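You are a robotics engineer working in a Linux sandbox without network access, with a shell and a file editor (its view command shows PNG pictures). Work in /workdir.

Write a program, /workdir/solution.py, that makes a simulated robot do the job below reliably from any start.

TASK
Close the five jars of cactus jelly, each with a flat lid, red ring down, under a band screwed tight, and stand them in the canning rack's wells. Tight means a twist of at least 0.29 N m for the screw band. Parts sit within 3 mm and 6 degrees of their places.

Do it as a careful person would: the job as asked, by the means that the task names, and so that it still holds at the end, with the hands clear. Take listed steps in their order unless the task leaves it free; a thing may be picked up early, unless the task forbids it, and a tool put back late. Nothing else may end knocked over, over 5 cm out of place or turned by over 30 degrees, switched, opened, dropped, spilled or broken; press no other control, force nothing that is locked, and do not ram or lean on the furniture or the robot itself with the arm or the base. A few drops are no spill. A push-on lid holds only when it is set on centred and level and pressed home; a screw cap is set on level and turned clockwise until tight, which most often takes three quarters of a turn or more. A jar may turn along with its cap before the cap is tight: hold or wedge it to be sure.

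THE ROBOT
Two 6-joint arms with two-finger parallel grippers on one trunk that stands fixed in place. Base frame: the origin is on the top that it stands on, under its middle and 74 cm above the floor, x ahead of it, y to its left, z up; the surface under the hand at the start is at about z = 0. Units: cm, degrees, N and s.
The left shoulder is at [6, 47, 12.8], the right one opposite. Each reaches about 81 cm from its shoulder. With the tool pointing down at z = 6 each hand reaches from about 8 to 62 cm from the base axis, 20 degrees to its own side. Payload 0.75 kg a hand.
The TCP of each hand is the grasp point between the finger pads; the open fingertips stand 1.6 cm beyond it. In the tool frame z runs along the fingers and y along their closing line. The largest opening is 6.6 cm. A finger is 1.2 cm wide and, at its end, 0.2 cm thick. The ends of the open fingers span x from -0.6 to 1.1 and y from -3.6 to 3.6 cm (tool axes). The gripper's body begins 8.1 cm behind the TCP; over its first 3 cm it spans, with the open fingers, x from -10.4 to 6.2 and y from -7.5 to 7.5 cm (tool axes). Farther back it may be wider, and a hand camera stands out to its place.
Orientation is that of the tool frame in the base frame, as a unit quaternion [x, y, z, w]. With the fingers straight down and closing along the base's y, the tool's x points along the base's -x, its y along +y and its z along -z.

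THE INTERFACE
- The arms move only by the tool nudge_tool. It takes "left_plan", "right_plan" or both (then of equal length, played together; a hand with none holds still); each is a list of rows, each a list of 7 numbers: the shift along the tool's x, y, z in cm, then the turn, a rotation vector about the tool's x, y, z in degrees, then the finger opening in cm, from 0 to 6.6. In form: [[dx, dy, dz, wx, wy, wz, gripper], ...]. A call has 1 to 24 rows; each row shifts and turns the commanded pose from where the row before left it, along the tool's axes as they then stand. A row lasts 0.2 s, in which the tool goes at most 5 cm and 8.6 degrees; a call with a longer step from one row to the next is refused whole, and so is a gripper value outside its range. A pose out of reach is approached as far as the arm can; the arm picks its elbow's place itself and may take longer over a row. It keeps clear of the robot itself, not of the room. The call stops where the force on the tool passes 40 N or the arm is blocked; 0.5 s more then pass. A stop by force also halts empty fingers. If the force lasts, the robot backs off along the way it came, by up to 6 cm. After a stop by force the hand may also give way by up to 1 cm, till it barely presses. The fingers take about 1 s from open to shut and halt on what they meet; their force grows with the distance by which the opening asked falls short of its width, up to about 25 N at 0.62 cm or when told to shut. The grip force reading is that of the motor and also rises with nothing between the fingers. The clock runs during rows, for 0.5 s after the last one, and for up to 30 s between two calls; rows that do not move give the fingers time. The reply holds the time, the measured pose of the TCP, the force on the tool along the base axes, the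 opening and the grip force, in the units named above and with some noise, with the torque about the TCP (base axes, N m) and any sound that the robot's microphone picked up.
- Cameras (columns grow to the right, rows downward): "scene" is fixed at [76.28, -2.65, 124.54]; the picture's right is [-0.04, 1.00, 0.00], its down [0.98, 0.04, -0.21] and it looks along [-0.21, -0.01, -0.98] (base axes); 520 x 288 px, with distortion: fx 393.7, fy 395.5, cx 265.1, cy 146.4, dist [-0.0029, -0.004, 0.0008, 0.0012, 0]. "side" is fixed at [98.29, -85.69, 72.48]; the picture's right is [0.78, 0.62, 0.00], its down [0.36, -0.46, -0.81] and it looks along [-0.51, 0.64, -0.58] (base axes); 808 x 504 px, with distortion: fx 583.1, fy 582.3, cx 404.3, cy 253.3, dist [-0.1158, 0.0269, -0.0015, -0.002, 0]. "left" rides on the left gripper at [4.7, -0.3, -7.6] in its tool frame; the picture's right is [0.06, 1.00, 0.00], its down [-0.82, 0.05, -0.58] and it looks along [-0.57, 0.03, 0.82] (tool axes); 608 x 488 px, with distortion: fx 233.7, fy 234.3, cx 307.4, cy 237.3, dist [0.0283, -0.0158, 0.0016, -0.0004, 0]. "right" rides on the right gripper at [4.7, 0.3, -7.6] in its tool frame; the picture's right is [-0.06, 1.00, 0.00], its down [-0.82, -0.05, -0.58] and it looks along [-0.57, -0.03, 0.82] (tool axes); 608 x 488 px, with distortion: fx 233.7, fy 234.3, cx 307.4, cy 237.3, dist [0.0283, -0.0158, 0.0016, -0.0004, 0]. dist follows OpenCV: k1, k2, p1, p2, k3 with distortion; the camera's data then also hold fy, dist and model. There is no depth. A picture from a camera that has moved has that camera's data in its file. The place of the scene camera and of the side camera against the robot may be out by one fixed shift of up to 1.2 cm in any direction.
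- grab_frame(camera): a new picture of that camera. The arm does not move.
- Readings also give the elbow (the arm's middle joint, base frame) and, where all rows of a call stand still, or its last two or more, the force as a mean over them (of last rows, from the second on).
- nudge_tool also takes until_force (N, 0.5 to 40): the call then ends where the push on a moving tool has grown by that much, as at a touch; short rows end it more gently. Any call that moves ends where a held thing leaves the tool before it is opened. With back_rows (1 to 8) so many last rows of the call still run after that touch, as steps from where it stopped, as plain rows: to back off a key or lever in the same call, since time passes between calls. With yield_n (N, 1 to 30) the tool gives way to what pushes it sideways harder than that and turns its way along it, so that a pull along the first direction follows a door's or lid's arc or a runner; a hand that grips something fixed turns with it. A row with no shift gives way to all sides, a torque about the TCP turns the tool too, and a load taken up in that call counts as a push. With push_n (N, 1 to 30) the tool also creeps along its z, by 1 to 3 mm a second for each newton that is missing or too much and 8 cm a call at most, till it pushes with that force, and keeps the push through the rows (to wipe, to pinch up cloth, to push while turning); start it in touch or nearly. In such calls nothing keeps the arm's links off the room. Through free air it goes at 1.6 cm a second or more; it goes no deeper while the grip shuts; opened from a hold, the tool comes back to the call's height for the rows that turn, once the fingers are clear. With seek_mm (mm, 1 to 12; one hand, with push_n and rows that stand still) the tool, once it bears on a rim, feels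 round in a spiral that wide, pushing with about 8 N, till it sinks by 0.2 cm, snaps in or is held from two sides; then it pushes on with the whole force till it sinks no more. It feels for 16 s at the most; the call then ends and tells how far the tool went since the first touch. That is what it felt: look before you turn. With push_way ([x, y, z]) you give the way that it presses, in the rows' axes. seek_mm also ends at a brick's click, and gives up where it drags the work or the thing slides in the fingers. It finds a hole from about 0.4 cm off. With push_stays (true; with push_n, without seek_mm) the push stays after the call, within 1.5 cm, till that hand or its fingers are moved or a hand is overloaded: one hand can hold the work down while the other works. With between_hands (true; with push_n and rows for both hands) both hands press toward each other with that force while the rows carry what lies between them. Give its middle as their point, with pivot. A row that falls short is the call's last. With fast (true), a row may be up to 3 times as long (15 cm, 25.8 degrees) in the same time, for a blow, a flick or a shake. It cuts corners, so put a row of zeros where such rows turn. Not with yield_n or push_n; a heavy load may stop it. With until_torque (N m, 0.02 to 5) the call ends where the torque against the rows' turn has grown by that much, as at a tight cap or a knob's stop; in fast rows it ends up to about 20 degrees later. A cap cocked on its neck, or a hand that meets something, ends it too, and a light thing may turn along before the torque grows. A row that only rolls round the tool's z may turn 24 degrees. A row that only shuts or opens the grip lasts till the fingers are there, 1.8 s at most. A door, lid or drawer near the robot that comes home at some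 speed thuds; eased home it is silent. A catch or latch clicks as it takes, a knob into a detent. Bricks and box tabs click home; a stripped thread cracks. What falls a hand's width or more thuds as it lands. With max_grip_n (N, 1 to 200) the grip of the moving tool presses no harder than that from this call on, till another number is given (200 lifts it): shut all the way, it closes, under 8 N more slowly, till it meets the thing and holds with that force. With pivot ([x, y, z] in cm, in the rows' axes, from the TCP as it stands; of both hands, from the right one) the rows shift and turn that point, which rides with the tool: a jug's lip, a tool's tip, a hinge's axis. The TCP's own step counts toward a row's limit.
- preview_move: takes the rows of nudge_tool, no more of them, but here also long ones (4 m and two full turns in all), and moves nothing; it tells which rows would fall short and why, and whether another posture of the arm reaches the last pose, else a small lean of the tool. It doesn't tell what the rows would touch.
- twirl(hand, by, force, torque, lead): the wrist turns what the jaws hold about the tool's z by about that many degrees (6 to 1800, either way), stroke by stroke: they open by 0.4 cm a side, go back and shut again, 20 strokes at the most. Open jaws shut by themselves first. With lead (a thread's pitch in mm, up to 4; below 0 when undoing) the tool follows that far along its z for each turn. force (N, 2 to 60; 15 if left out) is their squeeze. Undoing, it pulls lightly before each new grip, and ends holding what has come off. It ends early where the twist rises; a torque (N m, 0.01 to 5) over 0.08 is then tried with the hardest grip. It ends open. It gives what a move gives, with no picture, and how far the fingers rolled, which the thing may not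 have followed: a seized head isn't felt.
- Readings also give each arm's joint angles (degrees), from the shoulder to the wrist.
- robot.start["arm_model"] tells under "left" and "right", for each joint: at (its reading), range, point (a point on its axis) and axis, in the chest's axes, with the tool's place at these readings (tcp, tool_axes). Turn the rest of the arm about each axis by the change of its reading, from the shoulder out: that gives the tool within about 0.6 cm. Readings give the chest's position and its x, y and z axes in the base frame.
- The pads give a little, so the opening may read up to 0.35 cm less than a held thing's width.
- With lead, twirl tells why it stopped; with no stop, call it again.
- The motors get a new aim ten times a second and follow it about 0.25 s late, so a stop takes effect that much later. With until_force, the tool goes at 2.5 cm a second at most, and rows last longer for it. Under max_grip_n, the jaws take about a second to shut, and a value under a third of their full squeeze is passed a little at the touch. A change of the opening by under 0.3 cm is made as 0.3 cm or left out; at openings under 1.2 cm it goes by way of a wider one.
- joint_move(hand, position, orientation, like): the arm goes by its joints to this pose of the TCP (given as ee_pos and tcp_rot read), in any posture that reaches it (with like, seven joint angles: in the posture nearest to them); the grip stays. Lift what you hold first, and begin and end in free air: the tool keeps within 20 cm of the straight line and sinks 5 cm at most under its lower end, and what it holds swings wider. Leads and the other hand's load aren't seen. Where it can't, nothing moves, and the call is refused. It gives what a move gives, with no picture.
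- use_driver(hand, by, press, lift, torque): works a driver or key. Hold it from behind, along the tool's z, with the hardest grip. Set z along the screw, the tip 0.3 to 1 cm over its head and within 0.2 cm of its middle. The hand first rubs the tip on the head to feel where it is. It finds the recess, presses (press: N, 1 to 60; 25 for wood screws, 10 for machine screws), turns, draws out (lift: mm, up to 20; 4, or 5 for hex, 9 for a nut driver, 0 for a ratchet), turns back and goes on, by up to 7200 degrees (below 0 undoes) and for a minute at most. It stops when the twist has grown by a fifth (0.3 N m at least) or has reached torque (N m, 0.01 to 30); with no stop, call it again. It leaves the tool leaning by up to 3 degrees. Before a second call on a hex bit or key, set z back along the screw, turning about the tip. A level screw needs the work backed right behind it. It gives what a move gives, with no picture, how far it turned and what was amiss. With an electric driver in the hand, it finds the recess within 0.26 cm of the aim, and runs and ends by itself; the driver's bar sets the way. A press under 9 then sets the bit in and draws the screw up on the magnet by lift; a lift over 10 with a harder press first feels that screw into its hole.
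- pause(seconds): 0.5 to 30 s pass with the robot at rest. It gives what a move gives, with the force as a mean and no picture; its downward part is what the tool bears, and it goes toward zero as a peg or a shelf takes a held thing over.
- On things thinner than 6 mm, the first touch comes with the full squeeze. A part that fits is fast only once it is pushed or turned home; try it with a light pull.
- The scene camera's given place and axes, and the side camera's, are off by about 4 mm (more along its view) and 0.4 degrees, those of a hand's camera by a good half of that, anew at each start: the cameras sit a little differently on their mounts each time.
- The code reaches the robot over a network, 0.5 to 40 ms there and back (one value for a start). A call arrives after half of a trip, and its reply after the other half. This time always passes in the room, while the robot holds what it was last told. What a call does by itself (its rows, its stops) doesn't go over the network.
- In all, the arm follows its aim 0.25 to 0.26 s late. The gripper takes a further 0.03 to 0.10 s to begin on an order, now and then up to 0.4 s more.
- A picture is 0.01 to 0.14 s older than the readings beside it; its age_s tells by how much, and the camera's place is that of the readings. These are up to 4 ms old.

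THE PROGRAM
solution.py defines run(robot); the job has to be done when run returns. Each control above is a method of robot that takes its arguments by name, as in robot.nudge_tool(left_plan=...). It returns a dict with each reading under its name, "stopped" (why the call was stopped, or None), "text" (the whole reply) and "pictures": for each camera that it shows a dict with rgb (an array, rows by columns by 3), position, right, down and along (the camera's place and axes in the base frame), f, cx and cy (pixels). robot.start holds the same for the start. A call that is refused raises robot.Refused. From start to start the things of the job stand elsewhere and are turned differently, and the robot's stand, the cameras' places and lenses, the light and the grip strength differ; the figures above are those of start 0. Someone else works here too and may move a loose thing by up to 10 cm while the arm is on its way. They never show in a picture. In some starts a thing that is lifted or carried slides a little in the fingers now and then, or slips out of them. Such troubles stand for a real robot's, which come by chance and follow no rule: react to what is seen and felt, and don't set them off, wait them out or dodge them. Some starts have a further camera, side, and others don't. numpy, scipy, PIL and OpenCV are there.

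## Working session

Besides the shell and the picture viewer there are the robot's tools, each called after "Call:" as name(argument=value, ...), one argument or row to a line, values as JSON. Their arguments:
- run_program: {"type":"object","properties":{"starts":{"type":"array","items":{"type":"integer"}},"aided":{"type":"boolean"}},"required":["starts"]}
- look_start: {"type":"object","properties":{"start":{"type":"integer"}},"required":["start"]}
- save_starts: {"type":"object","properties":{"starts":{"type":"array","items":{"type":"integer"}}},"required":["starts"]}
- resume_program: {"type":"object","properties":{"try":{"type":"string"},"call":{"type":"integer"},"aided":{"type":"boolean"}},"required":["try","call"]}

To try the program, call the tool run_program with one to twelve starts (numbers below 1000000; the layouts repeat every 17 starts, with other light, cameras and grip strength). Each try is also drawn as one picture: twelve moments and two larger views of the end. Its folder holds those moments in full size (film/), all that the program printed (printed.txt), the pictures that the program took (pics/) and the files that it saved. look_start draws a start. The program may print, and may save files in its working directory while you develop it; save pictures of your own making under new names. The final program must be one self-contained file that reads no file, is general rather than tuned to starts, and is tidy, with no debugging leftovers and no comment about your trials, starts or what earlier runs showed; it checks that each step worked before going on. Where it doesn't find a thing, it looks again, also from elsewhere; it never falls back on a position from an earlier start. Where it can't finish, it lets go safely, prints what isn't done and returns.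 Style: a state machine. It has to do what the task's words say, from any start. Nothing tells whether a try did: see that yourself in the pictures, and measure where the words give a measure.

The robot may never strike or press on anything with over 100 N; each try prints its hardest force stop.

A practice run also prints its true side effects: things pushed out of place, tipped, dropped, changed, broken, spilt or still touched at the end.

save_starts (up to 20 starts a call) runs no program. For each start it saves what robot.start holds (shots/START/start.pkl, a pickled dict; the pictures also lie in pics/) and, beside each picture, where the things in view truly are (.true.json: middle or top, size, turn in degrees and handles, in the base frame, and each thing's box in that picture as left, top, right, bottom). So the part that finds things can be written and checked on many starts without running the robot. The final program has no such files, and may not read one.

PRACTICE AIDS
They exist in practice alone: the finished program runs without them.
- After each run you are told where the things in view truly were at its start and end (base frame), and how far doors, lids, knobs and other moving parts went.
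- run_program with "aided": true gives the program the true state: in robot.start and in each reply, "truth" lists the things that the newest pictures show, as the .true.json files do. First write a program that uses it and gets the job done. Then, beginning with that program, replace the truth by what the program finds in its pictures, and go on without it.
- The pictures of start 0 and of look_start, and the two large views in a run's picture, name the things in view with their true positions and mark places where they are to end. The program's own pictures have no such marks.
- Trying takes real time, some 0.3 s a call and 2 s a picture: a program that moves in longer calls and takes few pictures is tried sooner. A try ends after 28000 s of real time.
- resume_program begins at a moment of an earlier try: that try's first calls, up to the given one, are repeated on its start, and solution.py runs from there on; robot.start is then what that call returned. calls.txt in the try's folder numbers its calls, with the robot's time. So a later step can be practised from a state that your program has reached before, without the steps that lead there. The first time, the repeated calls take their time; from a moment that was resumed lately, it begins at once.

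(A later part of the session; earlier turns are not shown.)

```bash
cd /workdir && sed -n 1,470p src/f_job.py
```

```text
# ---------------------------------------------------------------- the job

JAR_HEIGHT, CLOSED_HEIGHT = BULK["jar"][1], BULK["closed jar"][1]
LID_RISE = 0.19  # a seated lid's top above the rim
BAND_RISE = 1.3  # a band's top above the rim, when it is well round the lid and not yet on the thread
JAR_WEIGHT, LID_SQUEEZE, SWIVEL_SQUEEZE = 4.0, 9.0, 9.0  # N
KINDS = ("jar", "lid", "band")  # in the order in which they are put together
TIGHT, MOST_STROKES = 0.29, 8  # N m, and tries to reach it
MOST_TROUBLES, MOST_SETBACKS = 40, 8  # in all, and without any progress between them
NECK_GRIP, LYING_GRIP, BAND_GRIP = 0.75, 1.7, 1.7  # from the top of an open jar, of a lying one and of a closed one
RAISED_PITCH = 42.0
ROOT_PITCHES, YAWS = (32.0, 44.0, 54.0, 62.0), (0, 10, -10, 20, -20, 30, -30)
# Views for calibration: ahead, aside, distance, pitch, roll and yaw.
VIEWS = [(-6, -6, 28, 0, 0, 0), (-4, 6, 26, 0, 60, 0), (0, 0, 24, 5, 130, 0), (0, -3, 24, 10, 60, 0), (8, 0, 26, 30, 0, 0),
         (0, -3, 24, 15, -60, 0), (-2, 2, 24, 5, -130, 0), (-3, -2, 22, 22, -55, 35), (-2, -3, 22, 28, 0, -30)]
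# Where missing parts are looked for, from the middle of the mat or the board: ahead, and outward.
SEARCH = [(-3, 0), (-22, 14), (-24, -3), (-6, 20), (10, 20), (8, -9), (8, 9), (-12, -9), (0, -22), (-12, -24)]


class Grip:
    """Where a point of the tool goes, counted from the top of a part, and how the tool is turned.

    Its stops are the places that it passes there: how far ahead, and how far up."""

    def __init__(self, point, offset, r, stops=((0.0, 0.0), (0.0, 3.0))):
        self.point, self.offset, self.r = point, offset, r
        self.ahead = unit(cross(r[:, 1], UP))
        self.stops = [offset + ahead * self.ahead + up * UP for ahead, up in stops]


def lid_grips(yaw, normal, height):
    """A lid is wider than the fingertips open, so they come down beyond its middle and draw back round it."""
    for off, pitch in itertools.product((0, 20, -20, 40, -40), (40, 32, 46, 22)):
        tilt = swing(UP, normal)
        r = tilt @ attitude(yaw + off, pitch)
        depth = np.clip(height - 3.3 * abs(r[2, 1]) + 0.05, 0.3, 1.25)
        beyond_middle = max((depth - 0.1) * np.tan((pitch + 11.3) * RADIAN) + 0.15, 0.8 + 0.55 * (depth - 0.3))
        yield Grip(HEEL, tilt @ (beyond_middle * heading(yaw + off) - depth * UP), r, ((0.0, 0.0), (1.7, 0.0), (1.7, 3.0)))


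def band_grips(yaw, normal):
    """A band is pinched by its wall."""
    for off, pitch, side in itertools.product((0, 25, -25, 50, -50), (15, 3, 27), (1, -1)):
        r = swing(UP, normal) @ attitude(yaw + off, pitch)
        yield Grip(PAD, -side * 3.25 * r[:, 1] - (0.55 - 0.5 * np.sin(pitch * RADIAN)) * normal, r)


def neck_grips(yaw, pitch):
    return [Grip(WAIST, -NECK_GRIP * UP, attitude(yaw + off, pitch), ((0.0, 0.0), (0.0, 3.2))) for off in YAWS]


def lying_grips(jar):
    """The fingers come down before the mouth, as low as they can, and slide onto the neck."""
    for bank, pitch in itertools.product((0, 3, -3, 7, -7, 13, -13, 19, -19), (8, 0, 16)):
        r = turn(jar.normal, bank) @ attitude(bearing(jar.normal), pitch)
        low = min(3.3 * abs(r[2, 1]) - 0.7, 0.0)
        yield Grip(WAIST, -LYING_GRIP * jar.normal, r, ((2.1, 4.2), (2.1, 1.9), (2.1, low), (0.0, low), (0.0, 0.0)))


def raisings(jar, grip, goal, last_yaw):
    """Ways to stand a lying jar up, as places of its neck and attitudes: round its foot, off the table, and round to a goal."""
    yaw, across, swivel = bearing(jar.normal), grip.r[:, 1], angle_between(grip.r[:, 2], -jar.normal) - RAISED_PITCH
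    edge, nearest = jar.foot + 0.6 * jar.normal + 3.39 * cross(across, jar.normal), wrap(last_yaw - yaw)
    arc = [edge + turn(across, -swivel * k / 3) @ (jar.centre + grip.offset - edge) for k in (1, 2, 3)]
    for by, share in itertools.product((nearest, nearest - np.copysign(360, nearest)), (0, 0.2, 0.4)):
        places = [at_height(arc[-1], jar.centre[2] + 7.6), *np.linspace(at_height(arc[-1], goal[2]), goal, 4)]
        turns = [attitude(yaw + by * part, RAISED_PITCH) for part in np.linspace(share, 1, 5)]
        yield [(at, grip.r) for at in arc] + list(zip(places, turns))


def root_grips(yaw, pitch):
    """A closed jar is wider than the fingertips open, so they come down beyond it and their roots take its band."""
    return [Grip(ROOT, -BAND_GRIP * UP, attitude(yaw + off, pitch), ((0.0, 0.0), (0.0, 4.6))) for off in YAWS]


def crowding(gap):
    """The cost of having no more room than this."""
    return np.exp(-1.5 * np.maximum(gap, -5.0))


def levelled(r, held):
    """The tool's axes, turned so that what it holds is level."""
    return swing(r @ held.normal, UP) @ r


def seen_well(part, quality=0.4):
    return part.quality > quality and part.shown > 0.3


class Work(Part):
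    """The jar that is being closed: the kind of part that is uppermost on it, and how far its band has been turned."""

    def __init__(self, centre, closed=False):
        super().__init__("jar", centre)
        self.top, self.strokes, self.tight = "band" if closed else "jar", int(closed), closed


class Job:
    """The states of the job. Each does one step, checks it, and gives the state that comes next."""

    def __init__(self, robot):
        self.link, self.room = Link(robot), Room(Shot(robot.start["pictures"]["scene"]))
        self.arms = self.left, self.right = [Arm(self.link, hand, self.room) for hand in ("left", "right")]
        self.busy = self.left  # the arm that worked last
        self.station = None  # the spot of the mat where the jars are closed
        self.work = None
        self.stowed = {}  # the closed jars, by their wells
        self.tried = []  # the ways to the rack that have been begun with the jar in work
        self.free_twists = []  # what it takes to turn a band that is still loose
        self.troubles = self.setbacks = self.slack_bands = 0

    def run(self, state):
        while state:
            checkpoint(self, state)  # DEV
            try:
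                state = state()
            except Trouble as trouble:
                state = self.recover(trouble)

    @property
    def change(self):
        """A step that has failed is tried again from another side."""
        return (0, 0, 12, -12, 22, -22)[self.setbacks % 6]

    # ------------------------------------------------------------ looking

    def make_way_for(self, arm):
        """One arm works at a time; the other waits on its own side."""
        (self.left if arm is self.right else self.right).park()
        self.busy = arm
        return arm

    def scene(self):
        return Shot(self.link.call("grab_frame", camera="scene")["pictures"]["scene"])

    def domain(self, arm):
        """The fixture that an arm takes its parts from, and their kinds."""
        return (self.room.mat, ("lid", "band")) if arm is self.left else (self.room.board, ("jar",))

    def loose(self, kind):
        return [part for part in self.room.of_kind(kind) if part is not self.work]

    def missing(self, kind):
        """How many parts of a kind must be lying loose without being known."""
        used = self.work is not None and KINDS.index(kind) <= KINDS.index(self.work.top)
        held = sum(arm.held.kind in (kind, "closed jar") for arm in self.arms if arm.held)
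        lying = len(self.loose("lying jar")) if kind == "jar" else 0
        return WELLS - len(self.stowed) - used - held - lying - len(self.loose(kind))

    def notice(self, shot, kinds):
        """Takes note of the loose parts that a picture shows near by. One too many is one that has been moved."""
        self.room.hide_card(shot)
        taken = [jar for jar in (self.work, *self.stowed.values()) if jar]
        found = [part for part in parts_in(shot, kinds, USUAL_TOP[kinds[0]] - 0.5) if part.shown > 0.55
                 and size(part.centre - shot.origin) < 40 and all(apart(part.centre, jar.centre) > 6 for jar in taken)
                 and (part.kind != "jar" or abs(part.foot[2] - self.room.floor(part.foot)) < 1.5)]
        new = [part for part in found if all(apart(part.centre, known.centre) > 3.5 for known in self.loose(part.kind))]
        for part in found:
            self.room.learn(part)
        for part in new:
            tell(self, "new", part)  # DEV
            unseen = [known for known in self.loose(part.kind) if known not in found and apart(known.centre, part.centre) < 12]
            if unseen and self.missing(part.kind) < 0:
                self.room.forget(min(unseen, key=lambda known: apart(known.centre, part.centre)))
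        if "jar" in kinds and self.missing("jar") > 0:
            shot = copy.copy(shot)
            shot.clear = shot.clear.copy()
            for jar in (*taken, *self.loose("jar")):
                shot.hide_ahead(jar.outline(), 3)
            for jar in lying_jars_in(shot, self.room.floor):
                tell(self, "new", jar)  # DEV
                self.room.learn(jar)

    def search(self, arm):
        """Looks over an arm's side of the top, from place after place, till all its parts are known."""
        fixture, kinds = self.domain(arm)
        for ahead, outward in SEARCH:
            if max(map(self.missing, kinds)) > 0:
                place = fixture.world([ahead, outward * np.sign(arm.shoulder[1]), USUAL_TOP[kinds[0]] - 1])
                if shot := self.make_way_for(arm).try_view(place, 22, 10 if ahead > -20 else -4, yaw=self.change):
                    self.notice(shot, kinds)

    def calibrate(self, arm):
        """Learns the errors of an arm's readings. Gives the rack and the parts as that arm sees them."""
        room, (fixture, kinds) = self.room, self.domain(arm)
        axes = turn(UP, arm.facing(fixture.origin))
        middle = at_height(arm.shoulder, USUAL_TOP[kinds[0]]) + min(apart(arm.shoulder, fixture.origin), 45) * axes[:, 0]
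        shots = [arm.view(middle + axes @ [ahead, aside, 0], *pose, study_fingers=True) for ahead, aside, *pose in VIEWS]
        for shot in shots:
            room.hide_card(shot)
        adjust(arm, shots, kinds)
        rack = room.rack
        for distance, pitch in ((24, 25), (20, 46)):
            shot = arm.view(at_height(rack.origin, WELL_HEIGHT), distance, pitch)
            rack = find_rack(shot, rack, 4.0)
            for k, well in wells_in(shot, rack).items():
                arm.note(shot, ("well", k), WELL_HEIGHT, well)
        places = arm.model.calibrate()
        wells = {key[1]: at for key, at in places.items() if key[0] == "well"}
        if len(wells) < 3:
            raise Trouble("the rack's wells are not seen")
        log("calibrated", arm.hand, len(arm.model.sightings), arm.model.error, arm.model.fitness, len(wells), rack.yaw)  # DEV
        arm.park()
        parts = [Part(key[0], at) for key, at in places.items() if key[0] in kinds]
        return rack_through(wells, np.ones(len(wells)), rack), parts

    def join_frames(self, seen):
        """Each arm tells how far off the rack is, though not quite which way; together they tell where it is."""
        def misfit(x):
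            return [apart(x, arm.shoulder) - apart(rack.origin, arm.shoulder) for arm, (rack, _) in seen.items()]

        origin = at_height(least_squares(misfit, self.room.rack.origin[:2]).x, 0.0)
        log("scene shift", origin - self.room.rack.origin, origin)  # DEV
        self.room.shift(origin - self.room.rack.origin)
        for arm, (rack, parts) in seen.items():
            error = arm.facing(origin) - arm.facing(rack.origin)
            arm.model.error[0] += error * arm.model.axes[0, 2]
            for part in parts:
                self.room.learn(part.moved(arm.shoulder - turn(UP, error) @ arm.shoulder, turn(UP, error)))
            self.room.rack = Spot(*origin[:2], rack.yaw + error)
            log("  ", arm.hand, "%.2f %.2f" % (error, self.room.rack.yaw))  # DEV

    def examine(self, shot, part, reach=2.5):
        """Finds a part again in a picture from close by. Where it is gone, notes what is seen instead."""
        found = locate_tilted(shot, locate(shot, part.kind, part.centre, part.normal, reach, 0.6 * reach, 8.0))
        self.room.forget(part)
        tell(self, "examine", found)  # DEV
        if seen_well(found) and abs(found.centre[2] - part.centre[2]) < 1.8:
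            if reach < 2 or kind_by_colour(shot, found.centre, found.normal) in (part.kind, None):
                return self.room.learn(found)
        self.notice(shot, ("jar",) if part.kind == "jar" else ("lid", "band"))
        raise Trouble(f"the {part.kind} is not where it was")

    def measure_hold(self, arm, shot):
        """Finds how a part sits in the fingers, where it may have slid or swivelled, and masks it in the picture."""
        (p, r), held, fits = shot.tool, arm.held, []
        guess = held.moved(p, r)
        searches = [partial(locate_held, shot, held, 0.6, 6), partial(locate_held, shot, held, 1.5, 36)]
        if held.kind in ("lid", "band"):
            searches.insert(0, lambda: locate(shot, held.kind, guess.centre, guess.normal, 1.2, 0.8, 10.0).moved(-r.T @ p, r.T))
        for search in searches:
            found = search()
            log("hold", found.kind, "q %.2f %.2f" % (found.quality, found.shown), "moved", r @ (found.centre - held.centre), "%.1f" % angle_between(found.normal, held.normal), "w", arm.width, arm.read("finger_force"), "ahead/up", ((r @ (found.centre - HEEL)) @ np.array([cross(r[:, 1], UP), UP]).T), arm.touches(found))  # DEV
            fits += [found] if seen_well(found, 0.3) and arm.touches(found) else []
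            if fits and fits[-1].quality > 0.45:
                break
        if fits:
            arm.held = max(fits, key=lambda fit: fit.quality - 0.04 * size(fit.centre - held.centre))
            tell(self, "hold", arm.held.moved(p, r))  # DEV
            shot.hide(arm.held.moved(p, r).outline(), 4)
        return bool(fits)

    def check_hold(self, arm):
        shot = arm.look()
        if not (arm.gripping and (self.measure_hold(arm, shot) or arm.load)):
            raise Trouble(f"the {arm.held.kind} does not sit in the fingers as it should")
        return shot

    def top_of_work(self, arm):
        """The part that is uppermost on the jar in work, which may have been moved."""
        jar, others = self.work, [*self.stowed.values(), *self.loose("jar")]
        for distance, pitch in ((15, 20), (26, 15)):
            shot = arm.view(jar.centre, distance, pitch, yaw=self.change)
            self.room.hide_card(shot)
            tops = [top for top in parts_in(shot, KINDS, jar.centre[2] + 0.4) if abs(top.centre[2] - jar.centre[2]) < 2.5
                    and apart(top.centre, jar.centre) < 12 and all(apart(top.centre, other.centre) > 5 for other in others)]
            if tops:
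                top = min(tops, key=lambda top: apart(top.centre, jar.centre))
                log("work shows", top.kind, "off %.2f rise %.2f lean %.1f" % (apart(top.centre, jar.centre), top.centre[2] - jar.centre[2], top.lean))  # DEV
                tell(self, "top", top)  # DEV
                return top, shot
        if self.setbacks > 3:
            self.room.forget(self.work)
            self.work = None
        raise Trouble("the jar in work is not seen")

    # ------------------------------------------------------------ planning

    def room_for(self, arm, part, grip, spare=()):
        """How much room an arm has in a grip, and on the last bit of the way to it."""
        postures = [arm.posture(grip.point, part.centre + stop, grip.r) for stop in grip.stops]
        return min(-np.inf if q is None else min(arm.room_at(q, (part, *spare)), 0.1 * (169 - abs(q[5]))) for q in postures)

    def best_grip(self, arm, parts, grips, spare=(), enough=0.75 * BERTH):
        """The first of these parts and its grips that has enough room, or else the one with the most."""
        tried = []
        for part in parts:
            for grip in grips(part):
                tried.append((self.room_for(arm, part, grip, spare), part, grip))
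                if tried[-1][0] > enough:
                    return part, grip
        gap, part, grip = max(tried, key=lambda option: option[0], default=(-1, None, None))
        log("  ! little room", arm.hand, "%.2f" % gap)  # DEV
        if gap < 0:
            raise Trouble(f"the {arm.hand} hand has no room to take the next part" if tried else "a part is missing")
        return part, grip

    def jar_in(self, well):
        return Part("closed jar", at_height(wells_of(self.room.rack)[well], RACK_FLOOR + CLOSED_HEIGHT))

    def waiting_jars(self):
        """The open jars in the order in which they are taken: those that crowd the rack go first."""
        return sorted(self.loose("jar"), key=lambda jar: apart(jar.centre, self.room.rack.origin))

    def gaps_round(self, jar):
        """By arm and pitch, the room in each grip on a closed jar: to the card, each well's jar and each waiting jar."""
        others, tables = [*map(self.jar_in, range(WELLS)), *self.waiting_jars()], {}
        for arm, pitch in itertools.product((self.left, self.right), ROOT_PITCHES):
            table = [np.full(1 + len(others), -np.inf)]
            for grip in root_grips(arm.facing(jar.centre), pitch):
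                postures = [arm.posture(grip.point, jar.centre + stop, grip.r) for stop in grip.stops]
                if all(q is not None for q in postures):
                    points = np.vstack([arm.bulk(q) for q in postures])
                    gaps = [self.room.card_distance(points) - 0.5, *(other.distance(points).min() + 0.3 for other in others)]
                    table.append(np.minimum(gaps, min(min(0.12 * (q[2] - 22), 1.0 + 0.1 * abs(q[4])) for q in postures)))
            tables[arm, pitch] = np.array(table)
        return tables

    def next_move(self, closed_jar, stands_in):
        """Plans the least crowded way to fill the rack, and gives its first move: the well, the arm and its pitch.

        A jar that neither arm can take all the way is handed over in a well that both reach."""
        free, waiting = set(range(WELLS)) - set(self.stowed), 1 + WELLS + np.arange(len(self.waiting_jars()))
        places = {well: self.gaps_round(self.jar_in(well)) for well in free}
        places.update(here=self.gaps_round(closed_jar), station=self.gaps_round(Part("closed jar", self.station + CLOSED_HEIGHT * UP)))

        @cache
        def move(source, well, filled):
            standing = [0, *(1 + k for k in (*self.stowed, *filled)), *waiting[len(filled):]]
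            costs = {way: 0.1 + 0.002 * way[1] + 0.6 * (source == "here") * self.tried.count((well, *way))
                     + sum(crowding(places[end][way][:, standing].min(1).max()) for end in (source, well)) for way in places[well]}
            way = min(costs, key=costs.get)
            return 0.0 if source == "here" and well == stands_in else costs[way], well, *way

        def filling(well, filled):
            source = "station" if filled else "here"
            ways = [[move(source, well, filled)]] + [[move(source, via, filled), move(via, well, filled)] for via in free - filled - {well, stands_in if not filled else None}]
            return min(ways, key=cost)

        def cost(moves):
            return sum(step[0] for step in moves)

        plan = min(([step for n, well in enumerate(order) for step in filling(well, frozenset(order[:n]))]
                    for order in itertools.permutations(free)), key=cost)
        log("plan", [("%.2f" % c, w, a.hand[0], int(p)) for c, w, a, p in plan])  # DEV
        return plan[0][1:]

    def room_to_deliver(self, arm, spot, pitch):
        jar = Part("jar", spot + JAR_HEIGHT * UP)
        return max(self.room_for(arm, jar, grip, self.room.parts) for grip in neck_grips(arm.facing(spot), pitch)[:5])

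    def station_cost(self, spot):
        if self.left.posture(PAD, spot + 17 * UP, attitude(self.left.facing(spot))) is None:
            return np.inf
        lids = sorted(apart(lid.centre, spot) for lid in self.loose("lid")) + [np.inf] * 2
        gaps = [2 * (lids[0] - 6.5), lids[1] - 10.5, max(self.room_to_deliver(self.right, spot, pitch) for pitch in (45, 50))]
        return crowding(np.array(gaps)).sum() + 0.1 * len(self.bands_near(spot))

    def bands_near(self, spot):
        return [band for band in self.loose("band") if apart(band.centre, spot) < 8.5]

    def free_spot(self, arm):
        """The spot of an arm's mat or board with the most room round it."""
        fixture, extent, room, reach = (self.room.mat, MAT_SIZE, 11.0, 42) if arm is self.left else (self.room.board, BOARD_SIZE, 18.0, 48)
        spots = fixture.world(box(*np.outer(np.array(extent) / 2 - 4.6, [-1, 1]), (MAT_TOP, MAT_TOP)))
        others = [self.station, self.station + 2 * EY, self.room.rack.origin, *(part.middle for part in self.room.parts)]
        return max(spots, key=lambda spot: min(room, *(apart(spot, at) for at in others)) - 0.03 * abs(apart(spot, arm.shoulder) - reach))

    def carrying_attitude(self, arm, place):
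        """The tool's axes for setting down what it holds, from the side that has room; level, if it can be held so."""
        r = arm.pose[1] if arm.held.kind == "closed jar" else levelled(arm.pose[1], arm.held)
        yaw = arm.facing(place) - bearing(cross(r[:, 1], UP))
        top = place + BULK[arm.held.kind][1] * UP
        held, arm.held = arm.held, None
        gaps = {off: arm.room_at(arm.posture(held.centre, top, turn(UP, yaw + off) @ r), [self.work]) for off in (*YAWS, 40, -40)}
        arm.held = held
        return turn(UP, yaw + max(gaps, key=lambda off: min(gaps[off], BERTH))) @ r

    # ------------------------------------------------------------ getting ready

    def survey(self):
        for arm in (self.right, self.left):
            arm.park()
        self.room.fit(self.scene())
        self.join_frames({arm: self.calibrate(arm) for arm in self.arms})
        for arm in self.arms:
            self.search(arm)
        return self.choose_station

    def choose_station(self):
        """The jars are closed near the corner of the mat that both hands reach; the mat keeps them from turning."""
        corner = np.array([3.8, 3.8, 0.0]) - np.array([*MAT_SIZE, 0.0]) / 2
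        spots = [self.room.mat.world(corner + [x, y, MAT_TOP]) for x in (0, 1.5, 3.5, 6) for y in (0, 2)]
        self.station = min(spots, key=self.station_cost)
        log("station", self.station, len(self.room.parts))  # DEV
        return self.next_step

    def next_step(self):
        """Goes on with the jar in work, or else makes room for the next one and fetches it."""
        if self.work:
            return self.inspect_station
        if len(self.stowed) == WELLS:
            return self.finish
        if not self.loose("jar"):
            return self.stand_up if self.loose("lying jar") else self.look_for_jars
        if self.left.held and self.left.held.kind == "band":
            return self.put_aside
        for band in self.bands_near(self.station):
            if not self.left.held:
                return partial(self.take_band, band, self.put_aside)
        crowded = any(apart(lid.centre, self.station) < 14 for lid in self.loose("lid"))
        return self.take_lid if crowded and not self.left.held else self.take_jar

    def set_down(self, arm, spot):
        """Stands what an arm holds on a spot and takes the hand away. Gives the part as it then stands."""
        def top(r):
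            return spot - UP * ((np.vstack([arm.held.outline(), FINGER]) - arm.held.centre) @ r[2]).min()

        kind, r = arm.held.kind, self.carrying_attitude(arm, spot)
        arm.travel(arm.held.centre, top(r) + 3 * UP, r)
        if kind != "closed jar" and self.measure_hold(arm, arm.look()):
            r = levelled(r, arm.held)
        arm.put(arm.held.centre, top(r) + 0.6 * UP, r, step=0.8, exact=0.2)
        arm.put(arm.held.centre, top(r) + (0.1 - 0.09 * arm.load) * UP, step=0.25, learn=False)
        self.leave(arm)
        return Part(kind, spot + BULK[kind][1] * UP)

    def leave(self, arm):
        """Lets go of what has been set down, and takes the fingers off it the way they came."""
        held, ahead = arm.held, unit(cross(arm.aim[1][:, 1], UP))
        if arm.load:
            arm.load = 0.0
            arm.shift(0.1 * UP, learn=False)
        arm.let_go(2.0 if held.kind == "band" else OPEN)
        if held.kind == "lid":
            arm.shift(-min(0.4, arm.pose[0][2] + arm.pose[1][2] @ HEEL - self.room.floor(arm.pose[0])) * UP, step=0.3, learn=False)
        arm.shift(1.5 * (ahead if held.kind == "lid" else UP), step=0.5, learn=False)
        arm.shift(3.2 * UP, step=0.9)
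        if held.kind == "lid" and arm.fingers(5.6, force=LID_SQUEEZE) > 5.9:
            arm.held = held
            raise Trouble("the lid has stayed in the fingers")

    def put_aside(self):
        self.room.learn(self.set_down(self.make_way_for(self.left), self.free_spot(self.left)))
        return self.next_step

    # ------------------------------------------------------------ the open jar

    def look_for_jars(self):
        self.search(self.right)
        if not self.loose("jar") and not self.loose("lying jar"):
            raise Trouble("no further jar is seen")
        return self.next_step

    def stand_up(self):
        """A lying jar is taken lightly by its neck and swivels as that is raised. Then it is gripped and stood on the board."""
        def seen(shot, reach):
            found = locate_lying(shot, jar.middle, bearing(jar.normal), self.room.floor(jar.middle), reach)
            tell(self, "lying", found)  # DEV
            self.room.forget(jar)
            if not seen_well(found, 0.33) or rim_paleness(shot, found) < 0.62:
                raise Trouble("the lying jar is not where it was")
            return self.room.learn(found)

        arm, jar = self.make_way_for(self.right), self.loose("lying jar")[0]
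        arm.open()
        jar = seen(arm.view(jar.middle - 3 * heading(arm.facing(jar.middle)), 22, 3, yaw=self.change), 2.0)
        grip = self.best_grip(arm, [jar], lying_grips)[1]
```

```bash
cd /workdir && sed -n 471,931p src/f_job.py
```

```text
        arm.travel(WAIST, jar.centre - 3.5 * jar.normal - 7.5 * grip.r[:, 2], grip.r, exact=0.15)
        jar = seen(arm.look(), 1.0)
        grip, spot = self.best_grip(arm, [jar], lying_grips)[1], self.free_spot(arm)
        above, *slide, neck = jar.centre + grip.stops + self.change / 60 * grip.r[:, 1]
        arm.put(WAIST, above, grip.r, step=1.0)
        others = [other.outline()[:, 2].max() for other in self.room.of_kind("jar", "lying jar") if other is not jar]
        ways = raisings(jar, grip, at_height(spot, max([2.5, *others]) + JAR_HEIGHT + 0.5), arm.facing(spot))
        way = max(ways, key=lambda way: min(arm.room_along(arm.q, WAIST, way, [jar]), 0.6))
        log("way", arm.room_along(arm.q, WAIST, way, [jar]), [(at, round(bearing(r[:, 2]))) for at, r in way], to_vector(grip.r @ attitude(bearing(jar.normal)).T))  # DEV
        for at, exact in zip([*slide, neck], (0.06, 0.08, None, None)):
            arm.put(WAIST, at, step=0.35, exact=exact)
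            log("at", arm.pose[0] + arm.pose[1] @ WAIST - at, arm.read("contact_force"), arm.q)  # DEV
        if arm.fingers(5.0, force=SWIVEL_SQUEEZE) < 5.8:
            raise Trouble("the fingers have missed the jar's neck")
        log("w", arm.width, arm.read("finger_force"))  # DEV
        self.room.forget(jar)
        for at, r in way[:3]:
            arm.put(WAIST, at, r, step=0.4, spin_step=2.5, learn=False)
            log("w", arm.width, arm.read("finger_force"), arm.pose[0] + arm.pose[1] @ WAIST - at)  # DEV
        arm.fingers(4.5)
        arm.load = JAR_WEIGHT
        arm.put(WAIST, *way[3], step=0.4, spin_step=2.5, learn=False)
        arm.hold(Part("jar", way[3][0] + LYING_GRIP * UP), JAR_WEIGHT)
        self.check_hold(arm)
        for at, r in way[4:]:
            arm.put(WAIST, at, r, step=1.2, spin_step=5.0)
        self.room.learn(self.set_down(arm, spot))
        return self.next_step

    def take_jar(self):
        arm = self.make_way_for(self.right)
        rooms = {pitch: min(self.room_to_deliver(arm, self.station, pitch), BERTH) for pitch in (45, 40, 50, 55)}
        pitches = sorted(rooms, key=lambda pitch: -rooms[pitch])[:3]

        def grips(jar):
            return [grip for pitch in pitches for grip in neck_grips(arm.facing(jar.centre) + self.change, pitch)]

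        arm.open()
        jar = self.best_grip(arm, self.waiting_jars(), grips)[0]
        shot = arm.view(jar.centre, 18, 22, yaw=self.change)
        self.notice(shot, ("jar",))
        jar, grip = self.best_grip(arm, [self.examine(shot, self.room.at(jar))], grips)
        arm.travel(WAIST, jar.centre - 2 * grip.ahead + 4 * UP, grip.r, exact=0.15)
        jar = self.examine(arm.look(), jar, 1.2)
        arm.put(WAIST, jar.centre + 1.7 * UP, step=0.7, exact=0.06)
        arm.put(WAIST, jar.centre + 0.3 * UP, step=0.35, exact=0.1)
        arm.put(WAIST, jar.centre + grip.offset, step=0.3)
        log("at", arm.pose[0] + arm.pose[1] @ WAIST - jar.centre - grip.offset, arm.read("contact_force"))  # DEV
        if arm.fingers(5.0) < 5.8:
            raise Trouble("the fingers have missed the jar's neck")
        self.room.forget(jar)
        arm.hold(Part("jar", jar.centre), JAR_WEIGHT)
        arm.shift(3 * UP, step=1.0)
        self.check_hold(arm)
        return partial(self.bring_jar, arm)

    def bring_jar(self, arm):
        closed = arm.held.kind == "closed jar"
        self.set_down(arm, self.station)
        self.work = self.room.learn(Work(self.station + JAR_HEIGHT * UP, closed))
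        self.setbacks *= closed
        return self.inspect_station

    # ------------------------------------------------------------ closing it

    def inspect_station(self):
        """Sees how far the jar in work has got, and whether the last part sits right."""
        arm, jar = self.make_way_for(self.left), self.work
        if not arm.held:
            arm.open()
        top, shot = self.top_of_work(arm)
        off = apart(top.centre, jar.centre)
        if off > 3:
            jar.centre = at_height(top.centre, jar.centre[2] + self.room.floor(top.centre) - self.room.floor(jar.centre))
            return self.inspect_station
        rise = top.centre[2] - jar.centre[2]
        if KINDS.index(top.kind) > KINDS.index(jar.top):
            self.setbacks = 0
        jar.top, held = top.kind, arm.held and arm.held.kind
        if top.kind == "jar":
            jar.centre = top.centre
            return {None: self.take_lid, "lid": self.set_lid}.get(held, self.put_aside)
        if top.kind == "lid":
            if rise < 0.3 and off < 0.8:
                jar.centre, off = at_height(top.centre, jar.centre[2]), 0.0
            if off < 0.3 and top.lean < 4:
                return {None: self.take_band, "band": self.set_band}.get(held, self.put_aside)
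            return self.put_aside if held else partial(self.take_lid, top)
        if held:
            return self.put_aside
        bare = colour_shares(shot, top.centre, top.normal, [0.6, 1.4, 2.1])[0] > 0.3
        if not jar.strokes and (bare or top.lean > 6 or off > 0.8):
            return partial(self.take_band, top)
        jar.centre = at_height(top.centre, jar.centre[2])
        return self.inspect_closed_jar if jar.tight and rise < 0.75 else partial(self.tighten, top)

    def choose(self, kind, part, grips):
        """The given part, or else the loose one nearest to the station, and a grip on it."""
        self.make_way_for(self.left).open()
        if part is None and not self.loose(kind):
            self.search(self.left)
        parts = [part] if part else sorted(self.loose(kind), key=lambda part: apart(part.centre, self.station))
        return self.best_grip(self.left, parts, grips, self.under(part))

    def under(self, part):
        """The jar that a part lies on, if any."""
        return [self.work] if part and self.work and apart(part.centre, self.work.centre) < 4 else []

    def recheck(self, part, reach=2.5):
        """Looks at a lid or band from where the hand is. One that lies on the jar is not a loose part."""
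        shot = self.left.look()
        if self.under(part):
            found = locate_tilted(shot, locate(shot, part.kind, part.centre, part.normal, 1.2, 0.8, 8.0))
            return found if seen_well(found) else part
        return self.examine(shot, part, reach)

    def take_lid(self, lid=None):
        def grips(lid):
            """A lid that lies askew on the jar is best taken along the way that it has strayed."""
            normal, height = lid.normal if lid.lean > 4 else UP, max(lid.centre[2] - self.room.floor(lid.centre), 0.36)
            if self.under(lid):
                strayed = wrap(2 * (bearing(self.work.centre - lid.centre) - arm.facing(lid.centre))) / 2
                yield from itertools.islice(lid_grips(arm.facing(lid.centre) + strayed, normal, 0.8), 4)
            yield from lid_grips(arm.facing(lid.centre) + self.change, normal, 0.36 if self.under(lid) else height)

        arm = self.left
        lid, grip = self.choose("lid", lid, grips)
        arm.travel(HEEL, lid.centre + 3.2 * UP, grip.r)
        lid = self.recheck(lid)
        grip = self.best_grip(arm, [lid], grips, self.under(lid))[1]
        at, beyond_it = lid.centre + grip.offset, 1.7 * unit(cross(grip.r[:, 1], lid.normal))
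        arm.put(HEEL, at + beyond_it + 1.6 * UP, grip.r, step=1.0, exact=0.1)
        arm.put(HEEL, at + beyond_it, step=0.5, exact=0.1)
        arm.put(HEEL, at, step=0.4)
        log("at", arm.pose[0] + arm.pose[1] @ HEEL - at, arm.read("contact_force"))  # DEV
        if arm.fingers(5.6, force=LID_SQUEEZE) < 6.0:
            log("w", arm.width)  # DEV
            raise Trouble("the fingers have missed the lid")
        self.room.forget(lid)
        arm.hold(lid)
        arm.shift(3 * UP, step=1.0)
        self.check_hold(arm)
        return self.set_lid if self.work else self.next_step

    def over_jar(self, kind):
        """Brings the held part over the jar, and measures both; the jar shows a top of this kind."""
        arm, top = self.left, self.work.centre
        r = self.carrying_attitude(arm, top)
        ahead = 1.5 if kind == "lid" else 5.0 - 0.115 * angle_between(r[:, 2], -UP)
        arm.travel(arm.held.centre, top + 4.2 * UP + ahead * cross(r[:, 1], UP), r, exact=0.2)
        expected = top + (kind == "lid") * LID_RISE * UP
        found = locate(self.check_hold(arm), kind, expected, UP, 1.0, 0.4, 2.0)
        log("under it", found.centre - top, "q %.2f %.2f" % (found.quality, found.shown))  # DEV
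        if found.quality < 0.42 or found.shown < 0.12 or abs(found.centre[2] - expected[2]) > 0.35:
            raise Trouble("the jar is not where it was")
        self.work.centre = at_height(found.centre, top[2])

    def lower_on_jar(self, height, above, beside=0.0):
        """Levels the held part a little above the jar, and lowers it till its top is this much higher than the rim."""
        arm, top = self.left, self.work.centre + beside + height * UP
        arm.put(arm.held.centre, top + (above + 0.5) * UP, levelled(arm.aim[1], arm.held), step=0.8)
        arm.put(arm.held.centre, top + above * UP, step=0.25, exact=0.05)
        log("above", arm.carried.centre - top - above * UP)  # DEV
        arm.put(arm.held.centre, top, step=0.3, learn=False)
        log("lowered", arm.carried.centre - top, arm.read("contact_force"))  # DEV

    def set_lid(self):
        arm = self.left
        self.over_jar("jar")
        self.lower_on_jar(LID_RISE + 0.1, 1.4)
        self.leave(arm)
        return self.inspect_station

    def take_band(self, band=None, then=None):
        def grips(band):
            return band_grips(arm.facing(band.centre) + self.change, band.normal)

        arm = self.left
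        band, grip = self.choose("band", band, grips)
        arm.travel(PAD, band.centre + 4.5 * UP + 0.5 * grip.ahead, grip.r)
        band = self.recheck(band)
        arm.opening = 2.6
        grip = self.best_grip(arm, [band], grips, self.under(band))[1]
        arm.travel(PAD, band.centre + grip.offset + 2 * band.normal, grip.r, (band, *self.under(band)), exact=0.12)
        arm.put(PAD, band.centre + grip.offset, step=0.6, exact=0.08)
        if not 0.4 < arm.fingers(0.0) < 1.3:
            log("w", arm.width)  # DEV
            raise Trouble("the fingers have missed the band's wall")
        self.room.forget(band)
        arm.hold(band)
        arm.shift(3 * UP, step=1.0)
        self.check_hold(arm)
        return then or (self.inspect_station if self.under(band) else self.set_band)

    def set_band(self):
        """A band fits the lid closely. Where its wall comes to rest on the lid, it is lifted and tried a little to one side."""
        arm = self.left
        for beside in (0 * UP, 0 * UP, *0.13 * spokes(UP, 3)):
            self.over_jar("lid")
            self.lower_on_jar(BAND_RISE, 0.8, beside)
            self.check_hold(arm)
            log("set", beside, arm.carried.centre - self.work.centre, "%.1f" % arm.carried.lean, arm.read("contact_force"))  # DEV
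            if arm.carried.foot[2] + 3.45 * np.sin(arm.carried.lean * RADIAN) < self.work.centre[2] + LID_RISE - 0.22:
                self.leave(arm)
                return self.inspect_station
            arm.shift(1.6 * UP, step=0.5, learn=False)
        raise Trouble("the band catches on the lid")

    def tighten(self, band):
        """One stroke of the wrist. Where the fingertips have slid on a band that is down, they take a firmer hold."""
        jar = self.work
        if jar.strokes >= MOST_STROKES:
            jar.tight, self.slack_bands = True, self.slack_bands + 1
            return self.inspect_closed_jar
        down = jar.strokes > 1 and band.centre[2] - jar.centre[2] < 0.65
        stroke = (WedgedStroke if down and jar.strokes % 4 else Stroke)(self.left, band, not jar.strokes, self.free_twists)
        stroke.press()
        jar.strokes += 1
        jar.tight = stroke.turn()
        return self.inspect_station

    # ------------------------------------------------------------ standing it in the rack

    def take_closed_jar(self, well, arm, pitch):
        self.tried.append((well, arm, pitch))
        self.make_way_for(arm).open()
        self.check_rack(arm, well)
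        jar = Part("closed jar", self.work.centre + (CLOSED_HEIGHT - JAR_HEIGHT) * UP)
        grip = self.best_grip(arm, [jar], lambda jar: root_grips(arm.facing(jar.centre), pitch), (self.work, self.room.rack))[1]
        clear = max(grip.r[2] @ (ROOT - PAD), 0.0)
        for back, up, reach in ((6.0, 5.0, 2.0), (0.07 * (pitch - 30), 2.5, 0.8)):
            arm.travel(ROOT, jar.centre - back * grip.ahead + (clear + up) * UP, grip.r, [self.work], exact=0.15)
            band = locate(arm.look(), "band", jar.centre, UP, reach, 0.4 * reach, 2.0)
            log("closed", band.centre - jar.centre, "q %.2f %.2f" % (band.quality, band.shown))  # DEV
            if not seen_well(band):
                raise Trouble("the closed jar is not where it was")
            jar.centre = band.centre
        arm.put(ROOT, jar.centre + (clear + 0.3) * UP, step=0.7, exact=0.06)
        arm.put(ROOT, jar.centre + 0.3 * UP, step=0.35, exact=0.1)
        arm.put(ROOT, jar.centre + grip.offset, step=0.3)
        log("at", arm.pose[0] + arm.pose[1] @ ROOT - jar.centre - grip.offset, arm.read("contact_force"))  # DEV
        if not 5.9 < arm.fingers(5.0) < 6.5:
            log("w", arm.width)  # DEV
            raise Trouble("the fingers have missed the closed jar")
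        self.room.forget(self.work)
        self.work = None
        arm.hold(jar, JAR_WEIGHT)
        arm.held.centre -= EY * arm.held.centre[1]
        arm.shift(4.2 * UP, step=0.6)
        return partial(self.stow, arm, well, pitch)

    def check_rack(self, arm, well):
        """Measures the rack from where the hand will come to this well; if it has been moved, finds it again."""
        room, free = self.room, [k for k in range(WELLS) if k not in self.stowed]
        for distance, pitch, yaw in ((19, 35, 0), (22, 40, 15), (16, 45, -15)):
            shot = arm.view(wells_of(room.rack)[well], distance, pitch, yaw=yaw + self.change)
            for jar in (self.work, *self.stowed.values()):
                shot.hide(jar.outline(), 3)
            wells = wells_in(shot, room.rack, free)
            if well in wells or len(wells) > 2:
                break
        else:
            self.move_rack(find_rack(arm.view(at_height(room.rack.origin, WELL_HEIGHT), 30, 20), room.rack, 11.0))
            raise Trouble("the well is not where it was")
        before = wells_of(room.rack)[well]  # DEV
        self.move_rack(rack_through({k: ring.centre for k, ring in wells.items()},
                                    [ring.quality * (2 if k == well else 1) for k, ring in wells.items()], room.rack))
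        log("well", well, wells_of(room.rack)[well], "moved", wells_of(room.rack)[well] - before, well in wells and wells[well].centre - wells_of(room.rack)[well], {k: round(float(w.quality), 2) for k, w in wells.items()})  # DEV

    def move_rack(self, rack):
        self.room.rack = rack
        for well, jar in self.stowed.items():
            jar.centre = self.jar_in(well).centre

    def stow(self, arm, well, pitch):
        """The jar hides its ring from the camera, so the hand feels whether it goes in, and tries beside if not."""
        ring, foot = wells_of(self.room.rack)[well], arm.held.foot
        held, arm.held = arm.held, None
        grip = self.best_grip(arm, [self.jar_in(well)], lambda jar: root_grips(arm.facing(ring), pitch), [self.room.rack])[1]
        arm.held = held
        arm.travel(foot, ring + 2.0 * UP, levelled(grip.r, held))
        for ahead, aside in ((0.1, 0), (0.6, 0), (-0.35, 0), (0.1, 0.55), (0.1, -0.55), (1.1, 0)):
            beside = ahead * grip.ahead + aside * cross(UP, grip.ahead)
            arm.put(foot, ring + beside + 0.8 * UP, step=0.5, exact=0.07)
            arm.put(foot, ring + beside - 1.5 * UP, step=0.3, learn=False)
            log("probe", beside, "foot", arm.carried.foot - ring, "F", arm.read("contact_force"), arm.width)  # DEV
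            if arm.carried.foot[2] < ring[2] - 0.7:
                break
            arm.shift(2.3 * UP, step=0.5, learn=False)
        else:
            raise Trouble("the jar does not go into its ring")
        spot = at_height(arm.carried.foot, RACK_FLOOR)
        arm.put(foot, spot - 0.2 * UP, step=0.3, learn=False)
        log("down", arm.carried.foot - spot, "F", arm.read("contact_force"))  # DEV
        self.work = self.room.learn(Work(spot + JAR_HEIGHT * UP, closed=True))
        self.leave(arm)
        return self.inspect_closed_jar

    def inspect_closed_jar(self):
        """Sees where the closed jar stands. Once it is in its well, looks over the station for the next."""
        band = self.top_of_work(self.busy)[0]
        if band.lean > 6:
            raise Trouble("the closed jar stands askew")
        self.work.centre = band.centre - (CLOSED_HEIGHT - JAR_HEIGHT) * UP
        stands_in = next((well for well in range(WELLS) if apart(band.centre, self.jar_in(well).centre) < 1.0
                          and abs(band.centre[2] - self.jar_in(well).centre[2]) < 0.5), None)
        well, arm, pitch = self.next_move(Part("closed jar", band.centre), stands_in)
        if well != stands_in:
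            return partial(self.take_closed_jar, well, arm, pitch)
        self.stowed[well] = self.room.learn(self.jar_in(well))
        self.work, self.tried, self.setbacks = None, [], 0
        if len(self.stowed) < WELLS:
            self.notice(self.busy.view(self.station, 26, 20), ("lid", "band"))
        return self.next_step

    # ------------------------------------------------------------ troubles, and the end

    def recover(self, trouble):
        print("Trouble:", trouble)
        self.troubles, self.setbacks = self.troubles + 1, self.setbacks + 1
        if HALT: return None  # DEV
        if self.troubles > MOST_TROUBLES + 3 or self.setbacks > MOST_SETBACKS + 3:
            for arm in self.arms:
                arm.release()
            return self.report
        return self.regroup

    def regroup(self):
        """Gets the hands clear, finds out what they still hold, and picks the job up from there."""
        for arm in self.arms:
            if arm.held and not arm.gripping:
                if arm.held.kind == "closed jar":
                    foot = arm.carried.foot
                    self.work = self.room.learn(Work(at_height(foot, self.room.floor(foot) + JAR_HEIGHT), closed=True))
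                arm.held, arm.load = None, 0.0
            arm.withdraw()
        given_up = self.troubles > MOST_TROUBLES or self.setbacks > MOST_SETBACKS
        for arm in self.arms:
            if arm.load:
                return partial(self.bring_jar, arm)
        if self.left.held and (given_up or self.setbacks > 3):
            return self.put_aside
        if given_up:
            return self.finish
        if self.station is None:
            return self.survey
        return self.inspect_closed_jar if self.work and self.work.tight else self.take_stock

    def take_stock(self):
        if self.work:
            self.work.top = self.top_of_work(self.make_way_for(self.left))[0].kind
        for arm in self.arms:
            self.search(arm)
        return self.next_step

    def finish(self):
        if self.left.held:
            self.put_aside()
        for arm in (self.busy, *self.arms):
            arm.park()
        return self.report

    def report(self):
        undone = WELLS - len(self.stowed)
        print(f"Not done: {undone} of the jars do not stand closed in the rack." if undone else "All jars stand closed in the rack.")
        if self.slack_bands:
            print(f"Not done: {self.slack_bands} of the bands did not reach the twist that counts as tight.")


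class Stroke:
    """Turns a band by friction: the open fingertips press on its flange while the wrist rolls."""

    POINT, OPENING, DEPTH = np.array([0.2, 0.0, TIP_Z]), 6.25, 0.0
    FIRST, LAST, LIGHT, FIRM = -162.0, 160.0, 18.0, 28.0

    def __init__(self, arm, band, loose, free_twists):
        self.arm, self.centre, self.yaw = arm, band.centre, arm.facing(band.centre)
        self.loose, self.free_twists = loose, free_twists
        self.roll, self.force, self.lopsided = self.FIRST, 0.0, 0.0
        self.shift, self.tilt, self.miss = np.zeros((3, 3))

    @property
    def free_twist(self):
        return np.median(self.free_twists or 0.15)

    def command(self, roll, force):
        arm, r = self.arm, to_matrix(self.tilt) @ attitude(self.yaw, 0.0, roll)
        near = arm.q + np.eye(6)[5] * (self.roll - roll) * np.sign(arm.model.axes[5, 2])
        q = arm.model.solve(self.centre + self.shift - r @ self.POINT, r, near, self.POINT)[0]
        return q + arm.lead(q, np.array([0, 1, 1, 0, 0, 0]) * min(force / 4, 1), force)

    def step(self, by, force):
        """Rolls on, then trims the pose by what is felt. Gives the twist against the roll."""
        arm, count = self.arm, max(2, int(abs(by) / 8) + 1)
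        commands = [self.command(self.roll + by * k / count, self.force + (force - self.force) * k / count) for k in range(1, count + 1)]
        arm.send(commands + commands[-1:] * 3)
        self.roll, self.force = self.roll + by, force
        (p, r), torque = arm.pose, arm.read("ft_torque")
        self.miss, self.lopsided = p + r @ self.POINT - self.centre, torque @ r[:, 0]
        self.tilt += 0.3 * r[:, 0] * self.lopsided
        self.shift = np.r_[self.shift[:2] - 0.3 * self.miss[:2], self.miss[2]]
        log("  roll %4d %2d" % (self.roll, force), "e", self.miss, "F", arm.read("contact_force"), "T", torque @ r, "w %.2f" % arm.width, angles(self))  # DEV
        return -float(torque @ r[:, 2])

    def press(self):
        arm, r = self.arm, attitude(self.yaw, 0.0, self.FIRST)
        arm.travel(self.POINT, self.centre + 3 * UP, r, exact=0.15)
        band = locate(arm.look(), "band", self.centre, UP, 1.0, 0.5, 3.0)
        log("band", band.centre - self.centre, band.quality)  # DEV
        if not seen_well(band):
            raise Trouble("the band is not where it was")
        self.centre = band.centre
        arm.fingers(self.OPENING)
        arm.put(self.POINT, self.centre + 0.6 * UP, step=0.8, exact=0.06)
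        arm.put(self.POINT, self.centre - self.DEPTH * UP, step=0.2, learn=False)
        self.step(0, 8.0)
        self.step(0, self.LIGHT)

    def lift(self):
        self.step(0, 0.0)
        self.arm.put(self.POINT, self.centre + 3 * UP, attitude(self.yaw, 0.0, self.roll), step=1.0)

    def turn(self):
        """Tells whether the band is tight. Where it gets stiff, the hand goes on in short steps and presses harder."""
        stiff = []
        while self.roll < self.LAST and size(self.miss[:2]) < 0.65 and len(stiff) < 10:
            twist = self.step(min(10 if stiff else 30, self.LAST - self.roll), self.FIRM if stiff else self.LIGHT)
            if self.loose and self.roll < self.FIRST + 130:
                self.free_twists.append(twist)
            else:
                stiff = [*stiff, twist - self.free_twist] if twist > self.free_twist + 0.12 else []
            if len(stiff) > 3 and np.median(stiff[-4:]) > TIGHT + 0.05:
                break
        self.lift()
        log("twists", np.array(stiff), self.free_twist)  # DEV
        return len(stiff) > 3 and np.median(stiff[-4:]) > TIGHT


class WedgedStroke(Stroke):
    """The fingertips press on the lid, inside the flange, and are spread against the flange's edge."""

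    POINT, OPENING, DEPTH = PAD, 4.6, 0.2

    def turn(self):
        twists = []
        for count in range(10):
            self.step(3, self.FIRM)
            if count and abs(self.lopsided) < 0.35:
                self.arm.fingers(6.0)
                while len(twists) < 14 and self.arm.width < 5.3 and size(self.miss[:2]) < 0.65 and np.sum(np.array(twists) > TIGHT + 0.03) < 4:
                    twists.append(self.step(6, self.FIRM) - self.free_twist)
                self.arm.fingers(self.OPENING)
                break
        self.lift()
        log("twists wedged", np.array(twists), self.free_twist)  # DEV
        return np.sum(np.array(twists) > TIGHT) > 1


def run(robot):
    job = Job(robot)
    job.run(job.survey)
```

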